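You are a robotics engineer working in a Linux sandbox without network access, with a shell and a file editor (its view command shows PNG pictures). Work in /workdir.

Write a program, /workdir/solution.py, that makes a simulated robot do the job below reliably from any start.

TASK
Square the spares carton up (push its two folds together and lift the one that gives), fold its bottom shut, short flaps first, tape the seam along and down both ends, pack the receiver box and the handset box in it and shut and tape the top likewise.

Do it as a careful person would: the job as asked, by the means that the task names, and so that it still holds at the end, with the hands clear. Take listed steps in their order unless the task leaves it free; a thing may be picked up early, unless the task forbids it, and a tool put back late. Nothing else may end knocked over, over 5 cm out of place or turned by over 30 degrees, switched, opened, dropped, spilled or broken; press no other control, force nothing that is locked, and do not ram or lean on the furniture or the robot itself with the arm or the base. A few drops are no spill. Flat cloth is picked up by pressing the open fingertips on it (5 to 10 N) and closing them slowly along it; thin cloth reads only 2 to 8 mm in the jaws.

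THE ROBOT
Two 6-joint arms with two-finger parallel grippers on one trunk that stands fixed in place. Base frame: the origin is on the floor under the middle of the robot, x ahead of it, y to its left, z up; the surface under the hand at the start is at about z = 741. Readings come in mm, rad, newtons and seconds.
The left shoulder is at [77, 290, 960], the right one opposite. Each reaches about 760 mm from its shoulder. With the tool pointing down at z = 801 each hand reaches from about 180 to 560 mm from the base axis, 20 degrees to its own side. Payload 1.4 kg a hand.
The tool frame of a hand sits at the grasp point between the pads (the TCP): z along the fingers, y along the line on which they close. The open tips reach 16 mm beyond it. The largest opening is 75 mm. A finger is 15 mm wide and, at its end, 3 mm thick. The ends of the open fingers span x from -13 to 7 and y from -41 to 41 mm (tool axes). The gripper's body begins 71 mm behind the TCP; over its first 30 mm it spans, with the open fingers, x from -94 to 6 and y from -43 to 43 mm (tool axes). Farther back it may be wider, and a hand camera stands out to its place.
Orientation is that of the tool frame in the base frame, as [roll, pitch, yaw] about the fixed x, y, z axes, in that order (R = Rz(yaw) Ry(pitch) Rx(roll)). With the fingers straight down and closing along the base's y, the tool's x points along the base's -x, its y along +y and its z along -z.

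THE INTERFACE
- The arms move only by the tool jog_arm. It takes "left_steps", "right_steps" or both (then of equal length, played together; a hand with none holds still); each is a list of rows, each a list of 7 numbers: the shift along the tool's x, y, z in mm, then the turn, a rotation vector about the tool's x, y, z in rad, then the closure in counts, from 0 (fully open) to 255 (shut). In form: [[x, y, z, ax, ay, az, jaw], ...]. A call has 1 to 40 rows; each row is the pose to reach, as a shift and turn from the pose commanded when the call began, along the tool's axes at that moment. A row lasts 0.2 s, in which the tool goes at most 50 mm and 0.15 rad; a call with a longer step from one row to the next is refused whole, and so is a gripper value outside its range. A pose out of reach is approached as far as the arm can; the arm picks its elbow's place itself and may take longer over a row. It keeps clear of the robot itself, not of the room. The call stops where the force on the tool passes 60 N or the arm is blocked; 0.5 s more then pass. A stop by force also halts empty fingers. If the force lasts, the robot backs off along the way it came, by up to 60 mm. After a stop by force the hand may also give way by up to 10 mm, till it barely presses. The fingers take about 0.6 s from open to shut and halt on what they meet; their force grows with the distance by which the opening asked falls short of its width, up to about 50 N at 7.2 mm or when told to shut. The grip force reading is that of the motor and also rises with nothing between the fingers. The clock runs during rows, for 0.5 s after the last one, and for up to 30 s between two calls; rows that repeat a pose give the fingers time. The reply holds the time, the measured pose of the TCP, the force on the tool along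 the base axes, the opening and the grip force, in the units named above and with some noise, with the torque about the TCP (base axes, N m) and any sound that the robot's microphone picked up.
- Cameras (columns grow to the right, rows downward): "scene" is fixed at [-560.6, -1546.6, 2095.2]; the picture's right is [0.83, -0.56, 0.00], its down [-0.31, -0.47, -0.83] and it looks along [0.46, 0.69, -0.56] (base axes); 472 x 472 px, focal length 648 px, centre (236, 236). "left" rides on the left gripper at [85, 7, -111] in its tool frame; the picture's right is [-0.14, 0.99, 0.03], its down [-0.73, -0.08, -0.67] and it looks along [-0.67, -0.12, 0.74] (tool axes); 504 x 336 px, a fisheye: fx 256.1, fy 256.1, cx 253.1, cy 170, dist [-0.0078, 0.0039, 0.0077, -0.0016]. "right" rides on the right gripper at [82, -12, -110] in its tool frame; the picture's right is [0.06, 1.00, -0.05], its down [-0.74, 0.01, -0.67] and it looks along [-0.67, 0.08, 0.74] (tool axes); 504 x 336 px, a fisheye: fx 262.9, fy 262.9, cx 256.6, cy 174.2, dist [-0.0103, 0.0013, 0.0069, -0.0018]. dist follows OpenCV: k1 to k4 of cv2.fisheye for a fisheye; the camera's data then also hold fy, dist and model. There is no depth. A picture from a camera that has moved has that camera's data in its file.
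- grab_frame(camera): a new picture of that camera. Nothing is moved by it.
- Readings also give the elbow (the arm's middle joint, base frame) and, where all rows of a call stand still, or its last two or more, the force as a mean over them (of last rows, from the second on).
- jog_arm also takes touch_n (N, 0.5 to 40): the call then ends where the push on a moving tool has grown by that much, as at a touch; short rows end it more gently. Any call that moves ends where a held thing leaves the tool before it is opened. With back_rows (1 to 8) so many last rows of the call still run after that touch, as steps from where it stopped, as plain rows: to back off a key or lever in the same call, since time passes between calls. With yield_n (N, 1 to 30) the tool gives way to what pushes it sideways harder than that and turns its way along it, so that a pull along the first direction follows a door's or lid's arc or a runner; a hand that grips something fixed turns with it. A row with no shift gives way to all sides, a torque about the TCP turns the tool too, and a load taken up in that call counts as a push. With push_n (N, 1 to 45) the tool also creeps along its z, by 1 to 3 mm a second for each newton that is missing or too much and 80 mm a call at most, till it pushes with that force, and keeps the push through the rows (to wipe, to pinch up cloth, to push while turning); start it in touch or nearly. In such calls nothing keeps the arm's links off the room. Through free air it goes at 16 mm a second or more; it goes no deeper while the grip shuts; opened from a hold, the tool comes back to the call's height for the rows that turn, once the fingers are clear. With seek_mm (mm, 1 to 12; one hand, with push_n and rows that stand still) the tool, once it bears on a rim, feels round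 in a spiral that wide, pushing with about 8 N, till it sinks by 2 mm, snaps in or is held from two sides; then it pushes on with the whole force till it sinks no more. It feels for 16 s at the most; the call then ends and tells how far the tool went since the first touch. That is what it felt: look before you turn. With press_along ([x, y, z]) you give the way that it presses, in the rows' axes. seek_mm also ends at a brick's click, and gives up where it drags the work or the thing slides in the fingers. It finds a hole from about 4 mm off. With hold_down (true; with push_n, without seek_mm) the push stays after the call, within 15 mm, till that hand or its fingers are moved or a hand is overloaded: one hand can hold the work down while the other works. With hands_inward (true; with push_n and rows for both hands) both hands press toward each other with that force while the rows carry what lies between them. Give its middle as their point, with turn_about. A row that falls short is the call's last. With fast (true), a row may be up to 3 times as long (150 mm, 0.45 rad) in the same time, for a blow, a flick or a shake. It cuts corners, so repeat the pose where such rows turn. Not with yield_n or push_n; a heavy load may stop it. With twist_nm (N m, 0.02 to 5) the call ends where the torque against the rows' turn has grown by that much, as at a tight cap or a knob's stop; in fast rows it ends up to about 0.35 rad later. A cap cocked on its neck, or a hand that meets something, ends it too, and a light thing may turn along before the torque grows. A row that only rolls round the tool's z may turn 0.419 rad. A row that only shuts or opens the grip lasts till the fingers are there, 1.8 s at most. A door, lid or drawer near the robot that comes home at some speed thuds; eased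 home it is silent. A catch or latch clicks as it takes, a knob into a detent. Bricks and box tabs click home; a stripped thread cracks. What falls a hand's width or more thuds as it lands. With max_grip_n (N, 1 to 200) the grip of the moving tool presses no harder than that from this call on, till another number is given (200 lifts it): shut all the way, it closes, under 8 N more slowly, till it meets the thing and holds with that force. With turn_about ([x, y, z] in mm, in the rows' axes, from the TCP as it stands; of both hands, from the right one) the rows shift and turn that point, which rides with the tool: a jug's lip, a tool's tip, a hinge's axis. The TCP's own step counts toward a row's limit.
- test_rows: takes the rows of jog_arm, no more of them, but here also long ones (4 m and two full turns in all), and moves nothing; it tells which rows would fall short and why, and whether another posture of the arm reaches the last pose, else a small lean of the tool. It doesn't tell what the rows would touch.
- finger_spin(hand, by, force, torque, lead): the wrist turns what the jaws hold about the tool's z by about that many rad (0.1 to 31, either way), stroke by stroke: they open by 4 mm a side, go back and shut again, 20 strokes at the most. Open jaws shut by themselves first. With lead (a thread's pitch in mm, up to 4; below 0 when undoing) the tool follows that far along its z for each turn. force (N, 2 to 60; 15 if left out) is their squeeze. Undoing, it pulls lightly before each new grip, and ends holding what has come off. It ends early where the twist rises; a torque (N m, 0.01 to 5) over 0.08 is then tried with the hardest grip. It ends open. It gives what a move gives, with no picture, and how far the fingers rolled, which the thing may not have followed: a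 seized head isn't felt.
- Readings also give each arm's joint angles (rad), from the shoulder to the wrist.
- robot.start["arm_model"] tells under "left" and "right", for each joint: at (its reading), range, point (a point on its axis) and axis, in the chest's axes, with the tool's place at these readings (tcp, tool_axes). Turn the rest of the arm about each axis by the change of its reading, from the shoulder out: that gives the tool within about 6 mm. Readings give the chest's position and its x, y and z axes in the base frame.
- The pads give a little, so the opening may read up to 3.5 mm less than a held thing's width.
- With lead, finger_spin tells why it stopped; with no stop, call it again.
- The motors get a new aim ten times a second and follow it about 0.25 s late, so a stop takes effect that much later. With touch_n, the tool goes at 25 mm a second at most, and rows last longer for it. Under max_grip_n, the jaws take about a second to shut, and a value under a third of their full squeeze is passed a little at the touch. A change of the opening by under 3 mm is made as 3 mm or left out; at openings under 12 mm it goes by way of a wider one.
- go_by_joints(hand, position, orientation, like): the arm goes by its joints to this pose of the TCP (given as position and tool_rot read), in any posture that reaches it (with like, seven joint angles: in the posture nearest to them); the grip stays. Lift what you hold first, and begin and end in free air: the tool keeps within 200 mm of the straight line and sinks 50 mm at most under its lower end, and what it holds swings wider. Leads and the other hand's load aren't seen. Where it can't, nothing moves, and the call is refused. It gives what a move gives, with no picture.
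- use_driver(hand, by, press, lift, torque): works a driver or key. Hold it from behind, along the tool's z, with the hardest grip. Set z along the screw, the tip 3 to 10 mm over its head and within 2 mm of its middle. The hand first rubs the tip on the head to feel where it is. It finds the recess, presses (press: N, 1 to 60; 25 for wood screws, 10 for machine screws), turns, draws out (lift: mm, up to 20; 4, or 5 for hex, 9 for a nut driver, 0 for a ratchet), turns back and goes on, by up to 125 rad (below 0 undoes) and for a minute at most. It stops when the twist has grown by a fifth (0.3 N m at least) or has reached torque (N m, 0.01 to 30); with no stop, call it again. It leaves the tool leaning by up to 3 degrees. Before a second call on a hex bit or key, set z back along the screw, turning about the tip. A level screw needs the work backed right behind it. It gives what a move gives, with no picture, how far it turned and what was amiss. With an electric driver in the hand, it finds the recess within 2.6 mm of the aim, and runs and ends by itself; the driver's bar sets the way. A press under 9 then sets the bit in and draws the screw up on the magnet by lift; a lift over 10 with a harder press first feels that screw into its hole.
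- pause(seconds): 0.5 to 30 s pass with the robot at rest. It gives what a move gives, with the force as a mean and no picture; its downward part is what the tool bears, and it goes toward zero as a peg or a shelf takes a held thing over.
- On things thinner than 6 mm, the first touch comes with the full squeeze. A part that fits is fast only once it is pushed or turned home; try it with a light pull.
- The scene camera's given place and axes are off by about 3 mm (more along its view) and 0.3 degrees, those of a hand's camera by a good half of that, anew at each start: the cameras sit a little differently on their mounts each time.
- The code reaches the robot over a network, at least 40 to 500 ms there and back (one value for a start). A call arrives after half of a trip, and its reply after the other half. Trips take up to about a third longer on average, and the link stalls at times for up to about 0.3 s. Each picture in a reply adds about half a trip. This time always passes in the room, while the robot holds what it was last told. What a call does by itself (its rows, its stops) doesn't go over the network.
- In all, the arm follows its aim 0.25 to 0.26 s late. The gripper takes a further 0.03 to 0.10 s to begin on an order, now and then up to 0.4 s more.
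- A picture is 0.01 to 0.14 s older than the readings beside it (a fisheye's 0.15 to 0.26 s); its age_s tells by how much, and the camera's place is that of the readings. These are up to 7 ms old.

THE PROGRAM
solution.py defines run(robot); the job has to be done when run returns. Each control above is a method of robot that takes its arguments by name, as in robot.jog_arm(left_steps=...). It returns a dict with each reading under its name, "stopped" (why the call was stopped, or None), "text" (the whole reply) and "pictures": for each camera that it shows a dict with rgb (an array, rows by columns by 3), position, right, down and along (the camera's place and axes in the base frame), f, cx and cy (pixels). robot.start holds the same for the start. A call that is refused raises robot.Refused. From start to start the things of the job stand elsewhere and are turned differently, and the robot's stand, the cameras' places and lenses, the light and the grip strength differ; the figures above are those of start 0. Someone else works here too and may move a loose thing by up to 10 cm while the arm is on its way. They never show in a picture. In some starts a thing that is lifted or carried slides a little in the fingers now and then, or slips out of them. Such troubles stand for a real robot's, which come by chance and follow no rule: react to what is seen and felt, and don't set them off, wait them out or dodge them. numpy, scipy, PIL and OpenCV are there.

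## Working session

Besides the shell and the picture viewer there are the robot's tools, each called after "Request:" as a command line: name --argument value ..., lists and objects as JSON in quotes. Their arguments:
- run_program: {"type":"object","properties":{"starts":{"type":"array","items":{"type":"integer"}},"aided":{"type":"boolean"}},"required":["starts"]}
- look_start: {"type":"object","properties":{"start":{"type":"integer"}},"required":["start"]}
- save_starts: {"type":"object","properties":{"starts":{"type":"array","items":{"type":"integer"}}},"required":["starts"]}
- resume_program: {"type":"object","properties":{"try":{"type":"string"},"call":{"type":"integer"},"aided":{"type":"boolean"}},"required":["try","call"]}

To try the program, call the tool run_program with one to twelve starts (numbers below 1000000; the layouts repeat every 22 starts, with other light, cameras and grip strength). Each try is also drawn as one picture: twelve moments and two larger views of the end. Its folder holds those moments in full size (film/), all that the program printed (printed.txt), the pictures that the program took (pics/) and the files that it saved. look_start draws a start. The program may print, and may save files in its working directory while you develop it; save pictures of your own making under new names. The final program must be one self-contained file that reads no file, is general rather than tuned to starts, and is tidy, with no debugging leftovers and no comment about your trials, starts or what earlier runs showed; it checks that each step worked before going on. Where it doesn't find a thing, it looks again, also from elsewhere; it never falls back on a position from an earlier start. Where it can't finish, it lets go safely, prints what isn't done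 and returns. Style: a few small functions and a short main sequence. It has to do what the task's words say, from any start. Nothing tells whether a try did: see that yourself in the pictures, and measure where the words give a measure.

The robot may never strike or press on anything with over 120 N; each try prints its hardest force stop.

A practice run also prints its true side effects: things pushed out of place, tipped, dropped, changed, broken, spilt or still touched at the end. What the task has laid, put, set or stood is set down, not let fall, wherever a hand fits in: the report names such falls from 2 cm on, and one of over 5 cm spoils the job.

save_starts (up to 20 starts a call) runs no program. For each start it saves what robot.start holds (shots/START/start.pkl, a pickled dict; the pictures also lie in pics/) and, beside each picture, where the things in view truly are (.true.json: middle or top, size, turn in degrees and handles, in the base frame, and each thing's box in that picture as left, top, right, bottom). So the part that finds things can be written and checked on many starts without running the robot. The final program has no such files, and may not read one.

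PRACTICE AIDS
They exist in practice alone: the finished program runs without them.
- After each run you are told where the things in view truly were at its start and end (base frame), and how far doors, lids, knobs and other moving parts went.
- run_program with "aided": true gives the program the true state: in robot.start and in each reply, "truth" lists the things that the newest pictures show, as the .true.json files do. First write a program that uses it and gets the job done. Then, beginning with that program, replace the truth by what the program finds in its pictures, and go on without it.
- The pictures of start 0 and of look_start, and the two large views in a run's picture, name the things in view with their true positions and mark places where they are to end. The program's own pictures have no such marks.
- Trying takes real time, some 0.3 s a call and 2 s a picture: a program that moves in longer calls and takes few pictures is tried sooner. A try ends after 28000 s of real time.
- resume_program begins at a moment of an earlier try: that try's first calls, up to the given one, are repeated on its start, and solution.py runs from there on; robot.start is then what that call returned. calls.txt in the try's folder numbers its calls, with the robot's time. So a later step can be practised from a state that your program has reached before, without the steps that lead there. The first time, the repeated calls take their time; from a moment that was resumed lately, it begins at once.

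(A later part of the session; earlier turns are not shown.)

```bash
cd /workdir && wc -l dev/*.py && cat dev/dry.py dev/go.sh dev/last.sh dev/m.py dev/dev.py
```

```text
    70 dev/ba.py
    25 dev/ba2.py
    14 dev/ba3.py
    15 dev/ba4.py
    17 dev/ba5.py
    38 dev/ba6.py
    17 dev/ba7.py
    19 dev/ba8.py
    26 dev/ba9.py
   128 dev/base0.py
    13 dev/build.py
    33 dev/cam.py
    30 dev/camerr.py
    32 dev/coll.py
   107 dev/dev.py
    42 dev/dry.py
   196 dev/find.py
    48 dev/genposes.py
    99 dev/geo.py
     8 dev/gun0.py
    23 dev/gunk.py
    84 dev/handle.py
   342 dev/job.py
   280 dev/job_old.py
    39 dev/kin.py
    30 dev/layouts.py
    33 dev/lib.py
    10 dev/m.py
     6 dev/m_cal.py
    20 dev/m_long.py
    24 dev/m_square.py
    20 dev/m_tumble.py
   176 dev/motion.py
   135 dev/motion_old.py
    10 dev/plot.py
   153 dev/see.py
    23 dev/sheet.py
    18 dev/t1.py
    16 dev/t2.py
    19 dev/t3.py
    10 dev/t4.py
     8 dev/t5.py
    31 dev/tapek.py
    61 dev/x1.py
     7 dev/zoom.py
  2555 total
"""dry.py [run call]: run solution.py on a fake robot to catch unreachable poses"""
import sys,pickle,glob,os,numpy as np
sys.path.insert(0,'/workdir/dev'); os.makedirs('/tmp/dry',exist_ok=True); os.chdir('/tmp/dry')
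T={}; last=None
if len(sys.argv)<3:
    from cam import start,truth
    last=start(18); T=truth(18)
else:
  d=glob.glob(f'/workdir/runs/{sys.argv[1]}*')[0]; n=int(sys.argv[2])
  for k,name,r,p in pickle.load(open(d+'/rec.pkl','rb')):
    if k<=n:
        T.update({t['name']:t for t in r.get('truth',[])})
        if 'left_position' in r: last=r
for a in sys.argv[3:]: exec(a)
last=dict(last,truth=list(T.values()),text='',stopped=None)
last["pictures"]=__import__("cam").start(18)["pictures"]
class Fake:
    start=last; Refused=RuntimeError
    def __getattr__(s,n): return lambda **k:last
g={'__name__':'sol'}; exec(compile(open('/workdir/solution.py').read(),'/workdir/solution.py','exec'),g); g["calibrate"]=lambda *a:None; g["DRY"]=True; H=g['Hand']; H.joints_now=lambda s:s.joints(s.aim); H.anchor=lambda s:None; H.width=lambda s:s.aim.width if hasattr(s,'aim') else 75
import traceback; from tapek import arm,dist,plate,POLE,GUN
TR=[]; _play=g['Rig'].play
def play(s,tracks):
    who=[f'{f.name}:{f.line[:50]}' for f in traceback.extract_stack() if f.name not in('play','move','swing')][-1]
    for i in range(0,len(next(iter(tracks.values()))),2): TR.append((who,[tracks[h][::-1][i] if h in tracks else h.aim for h in s.hands],s.table,s.right.weight>3))
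    _play(s,tracks)
_e=H.eased; EZ={}
def eased(s,a,room=4):
    b=_e(s,a,room); d=np.degrees(np.linalg.norm(g['rotvec'](a.R.T@b.R)))
    if d>1: who=s.side+[f' {f.name}:{f.line[:50]}' for f in traceback.extract_stack() if f.name not in('eased','move','swing')][-1]; EZ[who]=max(EZ.get(who,0),round(d))
    return b
H.eased=eased; g['Rig'].play=play; g["run"](Fake())
W={}
for who,(a,b),t,gun in TR:
    A,B=arm('left',a.p,a.R,round(a.width,-1))[0],arm('right',b.p,b.R,round(b.width,-1))[0]
    if gun: B=np.vstack([B,b.p+(GUN+g['ROLLER']-g['GUN_GRIP'])@g['HAND_ON_GUN']@b.R.T])
    AB=np.vstack([A,B])
    W[who]=np.minimum(W.get(who,999),[dist(A,B),plate(AB),dist(AB,POLE),AB[:,2].min()-(t or 741)+22])
with open('/tmp/dry/warn.txt','w') as f:
    for k,v in W.items():
        if v.min()<10: print('NEAR arms/plate/pole/table+22',v.round(),k,file=f)
    for k,v in EZ.items(): print('EASED',v,k,file=f)
#!/bin/bash
# go.sh run call [dry tweaks]: build dev/m.py for a resume; spoil solution.py if the dry run fails
cd /workdir; python3 dev/build.py m.py $1 $2 || echo "fail (" > solution.py
O=$(python3 dev/dry.py "$@" 2>&1); if [ -n "$O" ]; then grep -E "line .* in|Trouble|Error" /tmp/dry/log.txt | tail -n 7; echo "$O" | tail -n 1; cp solution.py /tmp/dry/solution.py; echo "fail (" > solution.py; fi
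cat /tmp/dry/warn.txt
#!/bin/bash
# last.sh nlog npics cols scale : tail of the newest run's log, sheet of its last pictures
cd /workdir; R=$(ls -d runs/* | tail -1); date; echo $R; tail -n ${1:-30} $R/log.txt | cut -c1-220 | sed 's/\. / /g; s/\.\]/]/g; s/  */ /g; s/\[ /[/g'
[ "${2:-0}" -gt 0 ] && dev/sheet.py v/a.png ${3:-3} ${4:-1} $(ls $R/pics/*.png | tail -n $2); true
SHOW+=['receiver box','handset box']
def attempt(rig,step,*a): return step(rig,*a)
def main(rig):
    L,Rh,c,g=rig.left,rig.right,rig.carton,rig.gun
    c.solids=standing(UPRIGHT,-25,0,0); rig.heard=''; g.force=200; g.home=(558,-539,61)
    for b in rig.boxes: b.grip=(0,0,30); b.force=12
    for b,s in zip(rig.boxes,(-1,1)): pack(rig,b,s)
    del SHOW[1:]
    if DRY: fold_short_flaps(rig,UPRIGHT); fold_long_flap(rig,UPRIGHT,0,0); fold_long_flap(rig,UPRIGHT,1,0)
    seal(rig,UPRIGHT); tidy_up(rig); peek(rig)


# ---------------- dev only ----------------
import pickle, base64, builtins, traceback
np.set_printoptions(precision=1, suppress=True, linewidth=250)
_f = open('log.txt', 'w')
def log(*a): _f.write(' '.join(map(str, a)) + '\n'); _f.flush()
def _short(n): return n.replace('spares carton', 'c').replace(' flap', '').replace(' bottom', 'B').replace(' top', 'T').replace(' wall','W').replace('c ','').replace('front','f').replace('back','b').replace('left','l').replace('right','r')
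def felt(self):
    joints = self.joints(self.aim)
    per_newton = np.transpose([give(self.shoulder, joints, self.aim.tip, axis) for axis in (X, Y, Z)])
    return self.aim.push + np.linalg.lstsq(per_newton, joints - self.joints_now(), rcond=None)[0]
Hand.felt = felt
def print(*a): log('PRINT', *a); builtins.print(*a)
class Spy:
    def __init__(s, robot, n=0):
        s.r, s.n, s.start, s.Refused, s.rig = robot, n, robot.start, robot.Refused, None
        s.T = {t['name']: t for t in robot.start.get('truth', [])}; s.states = {}; s.rec = []
    def __getattr__(s, name):
        def call(**kw):
            r = getattr(s.r, name)(**kw); s.n += 1
            s.T.update({t['name']: t for t in r.get('truth', [])})
            s.rec.append((s.n, name, {k: v for k, v in r.items() if k != 'pictures'}, {c: {k: v for k, v in p.items() if k != 'rgb'} for c, p in r.get('pictures', {}).items()}))
            who = [f.name for f in traceback.extract_stack()[:-1] if f.name not in ('play', 'move', 'swing', '__init__', '<listcomp>', 'look', 'grasp', 'stroke')][-1]
            o = [f'#{s.n} {who[:12]}', kw.get('camera', '%.0f' % r.get('time', 0))]
            if s.rig is not None:
                if 'left_position' in r:
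                    s.rig.state = r
                    for h in (s.rig.left, s.rig.right):
                        if h.side + '_steps' in kw:
                            a = h.now(); o += [h.side[0].upper(), h.aim.tip.round(), 'e', (a.tip - h.aim.tip).round().astype(int), 'w%.0f' % h.width()] + (['f', h.felt().round().astype(int)] if abs(h.felt()).max() > 2 else [])
                s.snap()
            ex = ' | '.join(l for l in r['text'].split('\n') if not l.startswith(('time:', 'left_', 'right_', 'chest ', 'right joints allow', 'left joints allow', 'taken')))
            if ex: o += ['TEXT', ex]
            if name != 'grab_frame': log(*o)
            t = sorted(f"{_short(t['name'])}={t['now']:.0f}" for t in r.get('truth', []) if 'now' in t and abs(t['now']) > 2 and not (abs(t['now'] - 90) < 1 and 'top' not in t['name']) and 'back wall' not in t['name'])
            t += [f"{t['name'][:3]}{[int(x) for x in t['centre']]}y{t.get('yaw',0):.0f}t{t.get('tilt','')}" for t in r.get('truth', []) if t['name'] in SHOW]
            if t and t != s.__dict__.get('_t'): log('        ', *t); s._t = t
            return r
        return call
    def snap(s):
        rig = s.rig; robot, state = rig.robot, rig.state
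        rig.robot, rig.state = None, {k: v for k, v in state.items() if k not in ('pictures', 'truth', 'text')}
        s.states[s.n] = _dumps(rig); rig.robot, rig.state = robot, state
SHOW = ['spares carton']
import io
class _P(pickle.Pickler):
    def persistent_id(s, o):
        return o.__name__ if isinstance(o, type) and globals().get(o.__name__) is o and o.__module__ == __name__ else None
class _U(pickle.Unpickler):
    def persistent_load(s, n): return globals()[n]
def _dumps(o):
    b = io.BytesIO(); _P(b).dump(o); return b.getvalue()
def keep(name, o): open(name + '.pk', 'wb').write(_dumps(o))
def run(robot):
    spy = Spy(robot, RESUME_N)
    try:
        if RESUME:
            rig = _U(io.BytesIO(base64.b64decode(RESUME))).load(); rig.robot = spy
        else:
            rig = Rig(spy)
        spy.rig = rig
        main(rig)
    except Exception:
        log(traceback.format_exc()); builtins.print(traceback.format_exc()[-600:])
    if spy.rig is not None: spy.snap()
    pickle.dump(spy.states, open('states.pkl', 'wb')); pickle.dump(spy.rec, open('rec.pkl', 'wb'))
def true_carton(T):
    """centre of the walls' box and yaw from the truth"""
    W = [T.get('spares carton' + n) for n in (' left wall', ' right wall')]
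    a, b = (np.array(w['centre']) for w in W); return (a + b) / 2, bearing(b - a)
def report(rig, thing):
    T = rig.robot.T
    try:
        if thing.name == 'carton': c, yaw = true_carton(T)
        else: t = T[thing.name.replace('tape', 'blue tape')]; c, yaw = t['centre'], t['yaw']
        log('   SEEN', thing.name, thing.p[:2], '%.1f' % thing.yaw, 'err', (thing.p - c)[:2], '%.1f' % wrap(thing.yaw - yaw, 180), 'clarity %.2f' % thing.clarity)
    except (KeyError, TypeError): log('   SEEN', thing.name, thing.p[:2], '%.1f' % thing.yaw, 'clarity %.2f' % thing.clarity)
_locate = Thing.locate
def _loc(self, views, within=(30, 30, 15), shape=None, sizes=(), spread=()):
    if DRY:
        if shape: self.solids = shape(*sizes)
        return list(sizes)
    r = _locate(self, views, within, shape, sizes, spread); report(self.rig, self)
    if r: log('   SIZES', np.array(r))
    if len(views) < 5:
        I = []
        for v in views:
            im = v.rgb.copy()
            for s in placed(self.solids, *self.p, self.yaw):
                P = np.vstack([np.linspace(a, b, 12) for a in s for b in s])
                cv2.polylines(im, [cv2.convexHull(np.int32(v.pixels(P) * 16))], True, (255, 0, 0), 1, cv2.LINE_AA, 4)
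            I.append(im)
        cv2.imwrite('fit_%03d.png' % self.rig.robot.n, np.hstack(I)[..., ::-1])
    return r
Thing.locate = _loc
DRY = False
_check = check
def check(holds, trouble):
    if not DRY: _check(holds, trouble)
def peek(rig, c='scene'): rig.robot.grab_frame(camera=c)
def tr(rig):
    if DRY or not rig.robot.T: return
    t = rig.robot.T['blue tape gun']; c = np.array(t['centre']); h = np.array(t['handles'][0]) - c; a = rig.right.now()
    G = a.R @ HAND_ON_GUN.T; e = np.cross(unit(G @ [-94, -17, 0]), unit(h)); p = c + spin(e) @ G @ [142, -51, 0]
    t = rig.robot.T['spares carton']; C = turn(Z, t['yaw'])
    log('   ROLLER in carton', ((p - t['centre']) @ C - 70 * Y * (1 if t['centre'][2] > 825 else -1))[:2].round(), 'z %.0f' % (p[2] - t['centre'][2] - 53), 'in gun', ((p - a.p) @ G - ROLLER + GUN_GRIP).round())
```

```bash
cd /workdir && cat dev/geo.py dev/motion.py dev/see.py
```

```text
import itertools

import cv2
import numpy as np
from scipy.optimize import differential_evolution
from scipy.sparse import coo_matrix
from scipy.sparse.csgraph import connected_components
from scipy.spatial.transform import Rotation

X, Y, Z = np.eye(3)


def unit(v):
    return np.asarray(v, float) / np.linalg.norm(v, axis=-1, keepdims=True)


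def heading(deg):
    return np.array([np.cos(np.radians(deg)), np.sin(np.radians(deg)), 0.0])


def bearing(v):
    return np.degrees(np.arctan2(v[1], v[0]))


def wrap(deg, period=360):
    return (deg + period / 2) % period - period / 2


def spin(vector):
    """Rotation matrix of a rotation vector (rad)."""
    angle = np.linalg.norm(vector)
    x, y, z = np.asarray(vector) / max(angle, 1e-12)
    k = np.array([[0, -z, y], [z, 0, -x], [-y, x, 0]])
    return np.eye(3) + np.sin(angle) * k + (1 - np.cos(angle)) * k @ k


def turn(axis, deg):
    return spin(np.radians(deg) * np.asarray(axis))


def rotvec(matrix):
    return Rotation.from_matrix(matrix).as_rotvec()


def tool_axes(fingers, closing):
    """Tool orientation with z along `fingers` and y as near to `closing` as can be."""
    z = unit(fingers)
    x = unit(np.cross(closing, z))
    return np.c_[x, np.cross(z, x), z]


def pointing(yaw, pitch=0, roll=0):
    """Fingers raised by `pitch` from straight down toward `yaw`, then rolled about themselves."""
    return turn(Z, yaw) @ turn(Y, -pitch) @ np.diag([-1.0, 1, -1]) @ turn(Z, roll)


SHOULDER = {"left": (np.array([60.0, 300, 960]), np.eye(3)), "right": (np.array([60.0, -300, 960]), np.eye(3))}
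UPPER_ARM, FOREARM, WRIST_LINK = np.array([0, 0, 264.0]), np.array([245.0, 0, 60]), 74.0
WRIST_IN_TOOL = np.array([-44.0, 0, -166.3])
TOOL_ON_FLANGE = np.array([[0, 0, 1.0], [0, 1, 0], [-1, 0, 0]])
JOINT_LIMITS = np.array([[-140, 140], [-88, 118], [-70, 85], [-88, 88], [-88, 88], [-118, 118]])
JOINT_AXES = (Z, Y, Y, Y, Z, X)
JOINT_STIFFNESS = np.array([80e3, 80e3, 80e3, 10e3, 10e3, 10e3])
JOINT_LAG = np.array([0.22, 0.55, 0.5, 0.45, 0.4, 0.3])
JOINT_PLAY = np.array([0.19, 0.03, 0.01, 0.01, 0.04, 0.02])
JOINT_BENDING = 0.07
JOINT_SAG, HAND_MIDDLE = np.array([0, 1.5, 0.42, 0.45, 1.0, 0.35]), np.array([-30.0, 0, -100])


def links(shoulder, joints):
    """Origins and orientations of the six links at these joint angles (deg)."""
    offsets = (0 * X, 20 * X, UPPER_ARM, FOREARM, WRIST_LINK * X, 0 * X)
    (p, R), out = shoulder, []
    for offset, axis, angle in zip(offsets, JOINT_AXES, joints):
        p, R = p + R @ offset, R @ turn(axis, angle)
        out.append((p, R))
    return out


def forward(shoulder, joints):
    p, R = links(shoulder, joints)[-1]
    R = R @ TOOL_ON_FLANGE
    return p - R @ WRIST_IN_TOOL, R


def inverse(shoulder, p, R):
    """Joint angles (deg) for a tool pose, and by how much (mm) it is out of reach."""
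    wrist = (p + R @ WRIST_IN_TOOL - shoulder[0]) @ shoulder[1]
    swing = bearing(wrist)
    M = turn(Z, -swing) @ shoulder[1].T @ R @ TOOL_ON_FLANGE.T
    pitch = np.arctan2(-M[2, 0], M[0, 0])
    yaw, roll = np.arcsin(np.clip(M[1, 0], -1, 1)), np.arctan2(-M[1, 2], M[1, 1])
    out = np.hypot(*wrist[:2]) - 20 - WRIST_LINK * np.cos(pitch)
    up = wrist[2] + WRIST_LINK * np.sin(pitch)
    a, b, c = UPPER_ARM[2], np.linalg.norm(FOREARM), np.hypot(out, up)
    bend = np.arccos(np.clip((c * c - a * a - b * b) / (2 * a * b), -1, 1))
    lift = np.arctan2(out, up) - np.arctan2(b * np.sin(bend), a + b * np.cos(bend))
    elbow = bend - np.arctan2(FOREARM[0], FOREARM[2])
    return np.r_[swing, np.degrees([lift, elbow, pitch - lift - elbow, yaw, roll])], max(0, c - a - b)


class Trouble(Exception):
    """A step did not work."""


def check(holds, trouble):
    if not holds:
        raise Trouble(trouble)


class Aim:
    """Where a hand is to be, how wide its jaws are, and with what force it pushes at a point of the tool."""

    def __init__(self, p, R, width, push=(0, 0, 0), at=(0, 0, 16)):
        self.p, self.R, self.width = np.array(p, float), R, width
        self.push, self.at = np.array(push, float), np.array(at, float)

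    def but(self, **changes):
        return Aim(**{**vars(self), **changes})

    def shifted(self, by, **changes):
        return self.but(p=self.p + by, **changes)

    def toward(self, other, share):
        R = self.R @ spin(share * rotvec(self.R.T @ other.R))
        tip = self.p + self.R @ other.at
        return tip_at(tip + share * (other.tip - tip), R, self.width + share * (other.width - self.width),
                      self.push + share * (other.push - self.push), other.at)

    @property
    def tip(self):
        return self.p + self.R @ self.at


def tip_at(point, R, width=0, push=(0, 0, 0), at=(0, 0, 16)):
    return Aim(point - R @ at, R, width, push, at)


def give(shoulder, joints, point, force):
    """How far (deg) the soft joints must be led ahead for the arm to exert this force at this point."""
    frames = links(shoulder, joints)
    axes = np.array([R @ axis for (_, R), axis in zip(frames, JOINT_AXES)])
    moments = np.cross(point - np.array([p for p, _ in frames]), force)
    return np.degrees((axes * moments).sum(1) / JOINT_STIFFNESS)


class Hand:
    """One arm. Aims are true poses: the errors of the joints' readings are allowed for here."""

    def __init__(self, rig, side):
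        self.rig, self.side, self.sign = rig, side, 1 if side == "left" else -1
        self.shoulder = SHOULDER[side]
        self.zero, self.mount, self.trend = np.zeros(6), np.zeros(6), np.zeros(6)
        self.weight, self.weight_at, self.taken_at = 0.0, np.zeros(3), None
        self.commanded = self.reading()
        self.aim = Aim(*self.commanded, self.width())

    def reading(self):
        state = self.rig.state
        R = Rotation.from_euler("xyz", state[self.side + "_tool_rot"]).as_matrix()
        return np.array(state[self.side + "_position"]), R

    def width(self):
        return self.rig.state[self.side + "_grip_width"]

    def joints(self, aim):
        return inverse(self.shoulder, aim.p, aim.R)[0]

    def room(self, aim):
        """The least room (deg) that the joints have to their limits at this aim."""
        joints, beyond = inverse(self.shoulder, aim.p, aim.R)
        return ((joints - self.zero - JOINT_LIMITS.T) * [[1], [-1]]).min() - beyond

    def load(self, joints, aim):
        return (give(self.shoulder, joints, aim.tip, aim.push)
                + give(self.shoulder, joints, aim.p + aim.R @ self.weight_at, self.weight * Z))

    def slack(self, joints, aim):
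        """By how much (deg) bending and play keep the joints behind their motors."""
        sag = JOINT_SAG * give(self.shoulder, joints, aim.p + aim.R @ HAND_MIDDLE, Z)
        return sag + JOINT_BENDING * self.load(joints, aim) + JOINT_PLAY * self.trend

    def true_joints(self, p, R):
        """The joint angles that go with a reading of the tool's pose."""
        joints = inverse(SHOULDER[self.side], p, R)[0] + self.zero
        return joints - self.slack(joints, self.aim.but(p=p, R=R))

    def joints_now(self):
        return self.true_joints(*self.reading())

    def now(self):
        p, R = forward(self.shoulder, self.joints_now())
        return self.aim.but(p=p, R=R)

    def off(self):
        return np.linalg.norm(self.now().tip - self.aim.tip)

    def eased(self, aim, room=4):
        """The aim, leant about its tip by as little as gives the joints this much room."""
        for _ in range(30):
            if self.room(aim) >= room:
                break
            leans = [turn(unit(np.subtract(axis, 1)), 2) @ aim.R for axis in np.ndindex(3, 3, 3) if axis != (1, 1, 1)]
            aim = max((aim.but(p=aim.tip - R @ aim.at, R=R) for R in leans), key=self.room)
        return aim

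    def command(self, aim):
        if self.room(aim) < 0:
            raise Trouble(f"the {self.side} hand cannot reach {aim.tip.round()} {self.joints(aim).round()}")
        joints = self.joints(aim)
        load = self.load(joints, aim)
        joints = joints - self.zero + self.slack(joints, aim) + load + self.trend * (JOINT_LAG + 0.05 * abs(load))
        return forward(SHOULDER[self.side], np.clip(joints, JOINT_LIMITS[:, 0] + 1, JOINT_LIMITS[:, 1] - 1))

    def rows(self, aims):
        """The rows of one call that lead the hand through these aims."""
        (p0, R0), rows = self.commanded, []
        for aim in aims:
            self.trend = (self.trend + (5 * (self.joints(aim) - self.joints(self.aim))).clip(-1, 1)).clip(-1, 1)
            p, R = self.commanded = self.command(aim)
            self.aim = aim
            jaw = int(np.clip(round(255 * (1 - aim.width / 75)), 0, 255))
            rows.append([*(R0.T @ (p - p0)).tolist(), *rotvec(R0.T @ R).tolist(), jaw])
        return rows

    def anchor(self):
        """Command the pose that the hand has, so that the rows have a known origin."""
        self.aim = self.now().but(push=0 * Z)
        p, R = self.commanded = self.reading()
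        self.rig.state = self.rig.robot.go_by_joints(
            hand=self.side, position=p.tolist(), orientation=Rotation.from_matrix(R).as_euler("xyz").tolist())


class Rig:
    """Both arms, and what is known of the bench."""

    def __init__(self, robot):
        self.robot, self.state, self.heard, self.things = robot, robot.start, "", []
        self.hands = self.left, self.right = Hand(self, "left"), Hand(self, "right")

    def play(self, tracks, **options):
        """Send one row for each aim of the tracks, which are of equal length."""
        for first in range(0, len(next(iter(tracks.values()))), 40):
            rows = {hand.side + "_steps": hand.rows(aims[first:first + 40]) for hand, aims in tracks.items()}
            self.state = self.robot.jog_arm(**rows, **options)
            self.heard += self.state["text"].partition("heard:")[2].partition("\n")[0]
            if self.state["stopped"] or "short" in self.state["text"]:
                for hand in tracks:
                    hand.anchor()
                raise Trouble("a move was stopped")

    def move(self, paths, speed=100, rest=0):
        """Lead each hand through its aims (lists of equal length) in straight lines, at `speed` mm/s."""
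        paths = {hand: [hand.aim, *map(hand.eased, np.ravel(way))] for hand, way in paths.items()}
        tracks = {hand: [] for hand in paths}
        for leg in range(1, len(next(iter(paths.values())))):
            count = 1
            for hand, way in paths.items():
                (p0, R0), (p1, R1) = hand.command(way[leg - 1]), hand.command(way[leg])
                length = max(np.linalg.norm(p1 - p0), 280 * np.linalg.norm(rotvec(R0.T @ R1)))
                count = max(count, int(np.ceil(length / min(0.2 * speed, 32))))
            for hand, way in paths.items():
                tracks[hand] += [hand.eased(way[leg - 1].toward(way[leg], (i + 1) / count), 0) for i in range(count)]
        self.play({hand: track + track[-1:] * rest for hand, track in tracks.items()})

    def swing(self, aims, speed=160, rest=0):
        """Go to these aims through free air by turning each joint evenly."""
        paths = {hand: [] for hand in aims}
        for hand, aim in aims.items():
            start, end = hand.joints(hand.aim), hand.joints(hand.eased(aim))
            for share in (0.25, 0.5, 0.75):
                p, R = forward(hand.shoulder, start + share * (end - start))
                paths[hand].append(hand.aim.toward(aim, share).but(p=p, R=R))
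            paths[hand].append(aim)
        self.move(paths, speed, rest)


class View:
    """A picture of a hand's camera, and where it was taken from."""

    def __init__(self, hand):
        picture = hand.rig.robot.grab_frame(camera=hand.side)["pictures"][hand.side]
        p, R = hand.reading()
        self.side, self.joints, self.rgb = hand.side, hand.joints_now() - hand.zero, picture["rgb"]
        self.place = R.T @ (picture["position"] - p)
        self.axes = R.T @ np.c_[picture["right"], picture["down"], picture["along"]]
        self.focal, self.centre = np.array([picture["f"], picture["fy"]]), np.array([picture["cx"], picture["cy"]]) - 0.5
        self.lens = np.r_[picture["dist"][::-1], 1]
        self.correct(hand)

    def correct(self, hand):
        p, R = forward(hand.shoulder, self.joints + hand.zero)
        self.p, self.R = p + R @ (self.place + hand.mount[:3]), R @ spin(np.radians(hand.mount[3:])) @ self.axes

    def pixels(self, points):
        d = (points - self.p) @ self.R
        across = np.linalg.norm(d[..., :2], axis=-1, keepdims=True) + 1e-9
        angle = np.arctan2(across, d[..., 2:])
        return self.centre + self.focal * d[..., :2] / across * angle * np.polyval(self.lens, np.minimum(angle, 1.4) ** 2)

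    def rays(self, pixels):
        """Directions of these pixels in the camera's axes."""
        d = (pixels - self.centre) / self.focal
        angle = radius = np.linalg.norm(d, axis=-1, keepdims=True) + 1e-9
        for _ in range(4):
            angle = radius / np.polyval(self.lens, angle ** 2)
        return np.concatenate([d / radius * np.sin(angle), np.cos(angle)], -1)

    def sample(self, image, points):
        """The values of an image of this view at a grid of points; 0 outside of it."""
        return cv2.remap(image.astype(np.float32), self.pixels(points).astype(np.float32), None, cv2.INTER_LINEAR)

    def on_fingers(self, pixels):
        """Which of these pixels show the camera's own shut hand."""
        rays = self.rays(pixels) @ self.axes.T
        _, y, z = np.moveaxis(self.place + rays * (15 - self.place[0]) / np.minimum(rays[..., :1], -1e-3), -1, 0)
        return (z < 10) & (abs(y) < np.where(z < -58, 54, 10 - 0.35 * z))


def refine(misfit, start, spread, scales):
    """Robust least squares: small values, of about `spread`, that make the misfits small on ever finer scales."""
    x, firmness = np.array(start, float), np.asarray(spread, float) ** -2
    for scale in scales:
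        r = misfit(x)
        J = np.transpose([(misfit(x + 1e-3 * e) - r) / 1e-3 for e in np.eye(len(x))])
        w = (scale + r * r / scale) ** -2
        x = x - np.linalg.solve(J.T * w @ J + np.diag(firmness), J.T @ (w * r) + firmness * x)
    return x


def features(view):
    grey = cv2.createCLAHE(2, (4, 4)).apply(cv2.cvtColor(view.rgb, cv2.COLOR_RGB2GRAY))
    points, looks = cv2.SIFT_create(1500, contrastThreshold=0.02).detectAndCompute(grey, None)
    if not points:
        return np.zeros((0, 3)), np.zeros((0, 128))
    pixels = np.array([point.pt for point in points]) - 0.25
    free = ~view.on_fingers(pixels)
    return view.rays(pixels)[free], np.sqrt(looks / looks.sum(1, keepdims=True))[free]


def shared_features(views):
    """All features (view number and ray), and the pairs of them that look alike."""
    rays, looks = zip(*map(features, views))
    first, pairs = np.cumsum([0, *map(len, rays)]), []
    for i, j in itertools.combinations(range(len(views)), 2):
        if min(len(rays[i]), len(rays[j])) > 2:
            unlike = 1 - looks[i] @ looks[j].T
            best, two = unlike.argmin(1), np.partition(unlike, 1, axis=1)
            clear = (two[:, 0] < 0.64 * two[:, 1]) & (unlike.argmin(0)[best] == np.arange(len(best)))
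            pairs.append([first[i] + np.flatnonzero(clear), first[j] + best[clear]])
    return np.repeat(np.arange(len(views)), np.diff(first)), np.vstack(rays), np.hstack(pairs)


def crossings(starts, rays, spot):
    """For each ray, the point where all rays to its spot meet best."""
    across = np.eye(3) - rays[:, :, None] * rays[:, None]
    A, b = np.zeros((spot.max() + 1, 3, 3)) + 1e-9 * np.eye(3), np.zeros((spot.max() + 1, 3, 1))
    np.add.at(A, spot, across)
    np.add.at(b, spot, across @ starts[..., None])
    return np.linalg.solve(A, b)[spot, :, 0]


def calibrate(rig, views):
    """Find the joints' zeros and the seats of shoulders and cameras with which the rays to shared spots meet."""
    seen_in, rays, pairs = shared_features(views)
    focal, spread = views[0].focal[0], np.repeat([3, 3, 2, 0.2, 3, 3, 2, 0.2, 3, 0.3], 3)[:-1]

    def cameras(x, which, shift=0):
        for hand, (zero, mount) in zip(rig.hands, x[:24].reshape(2, 2, 6)):
            hand.zero, hand.mount = zero, mount
            hand.shoulder = SHOULDER[hand.side][0] + hand.sign * x[24:27] + shift, turn([*x[27:], 0], hand.sign)
        for view in views:
            view.correct(getattr(rig, view.side))
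        return np.array([view.p for view in views])[seen_in[which]], np.array([view.R for view in views])[seen_in[which]]

    def pair_misfit(x):
        (p, q), R = cameras(x, pairs)
        a, b = np.einsum("knab,knb->kna", R, rays[pairs])
        a_side, b_side = np.cross(q - p, a), np.cross(q - p, b)
        return focal * (a_side * b).sum(1) / np.sqrt((a_side ** 2 + b_side ** 2).sum(1))

    def spot_misfit(x):
        p, R = cameras(x, used)
        to_spot = unit(crossings(p, np.einsum("nab,nb->na", R, rays[used]), spot[used]) - p)
        return focal * (np.einsum("nab,na->nb", R, to_spot) - rays[used]).ravel()

    x = refine(pair_misfit, 0 * spread, np.r_[spread[:24], spread[24:] / 100], np.repeat([20, 8, 3, 1.5], 3))
    pairs = pairs[:, abs(pair_misfit(x)) < 1.5]
    spot = connected_components(coo_matrix((pairs[0] >= 0, tuple(pairs)), (len(rays),) * 2), directed=False)[1]
    used = np.bincount(spot)[spot] > 2
    check(used.sum() > 200, "the hands' pictures do not agree")
    x = refine(spot_misfit, x, spread / 3, [3, 2, 1, 1, 0.5, 0.5, 0.5])
    cameras(x, used)
    # A shift of both arms alike does not show in the pictures: choose it so that readings hold near the work.
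    work = [(hand, np.array([430, 100 * hand.sign, 780])) for hand in rig.hands]
    cameras(x, used, np.mean([p - forward(hand.shoulder, hand.true_joints(p, pointing(0)))[0] for hand, p in work], 0))


SURVEY = [(15, 0, 10, 75, 0, 0), (-15, 30, -50, 75, -35, 10), (-5, 30, -30, 75, -60, -75), (-40, -35, 25, 45, 10, -50),
          (-50, -15, 25, 75, 50, 35), (-50, -30, 15, 75, 30, 100), (-25, 15, -40, 75, -10, 100),
          (-20, 40, -50, 75, 15, 60), (40, -35, 15, 45, -40, 100), (35, -30, 60, 0, -70, 75), (35, 15, 55, -60, -45, 80),
          (-5, 22, 45, -57, -70, -90), (35, -15, 40, 65, -65, 5), (50, 0, 10, 75, 0, 0), (20, 15, -10, 75, 0, 0),
          (-25, 15, -10, 75, 0, 0)]


def posture(hand, joints):
    """The aim that these joint angles give the left hand, or its mirror image for the right."""
    return Aim(*forward(hand.shoulder, np.multiply(joints, [hand.sign, 1, 1, 1, hand.sign, hand.sign])), 0)


def look(rig, postures):
    """The pictures that the empty hands take in these postures."""
    hands, views = [hand for hand in rig.hands if not hand.weight], []
    for joints in postures:
        rig.swing({hand: posture(hand, joints) for hand in hands}, rest=2)
        views += [View(hand) for hand in hands]
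    return views


def survey(rig):
    """Look at the bench from many sides with both hands, and calibrate the arms by these pictures."""
    for hand in rig.hands:
        hand.anchor()
    views = look(rig, SURVEY)
    calibrate(rig, views)
    for hand in rig.hands:
        hand.aim = hand.now()
    return views
```

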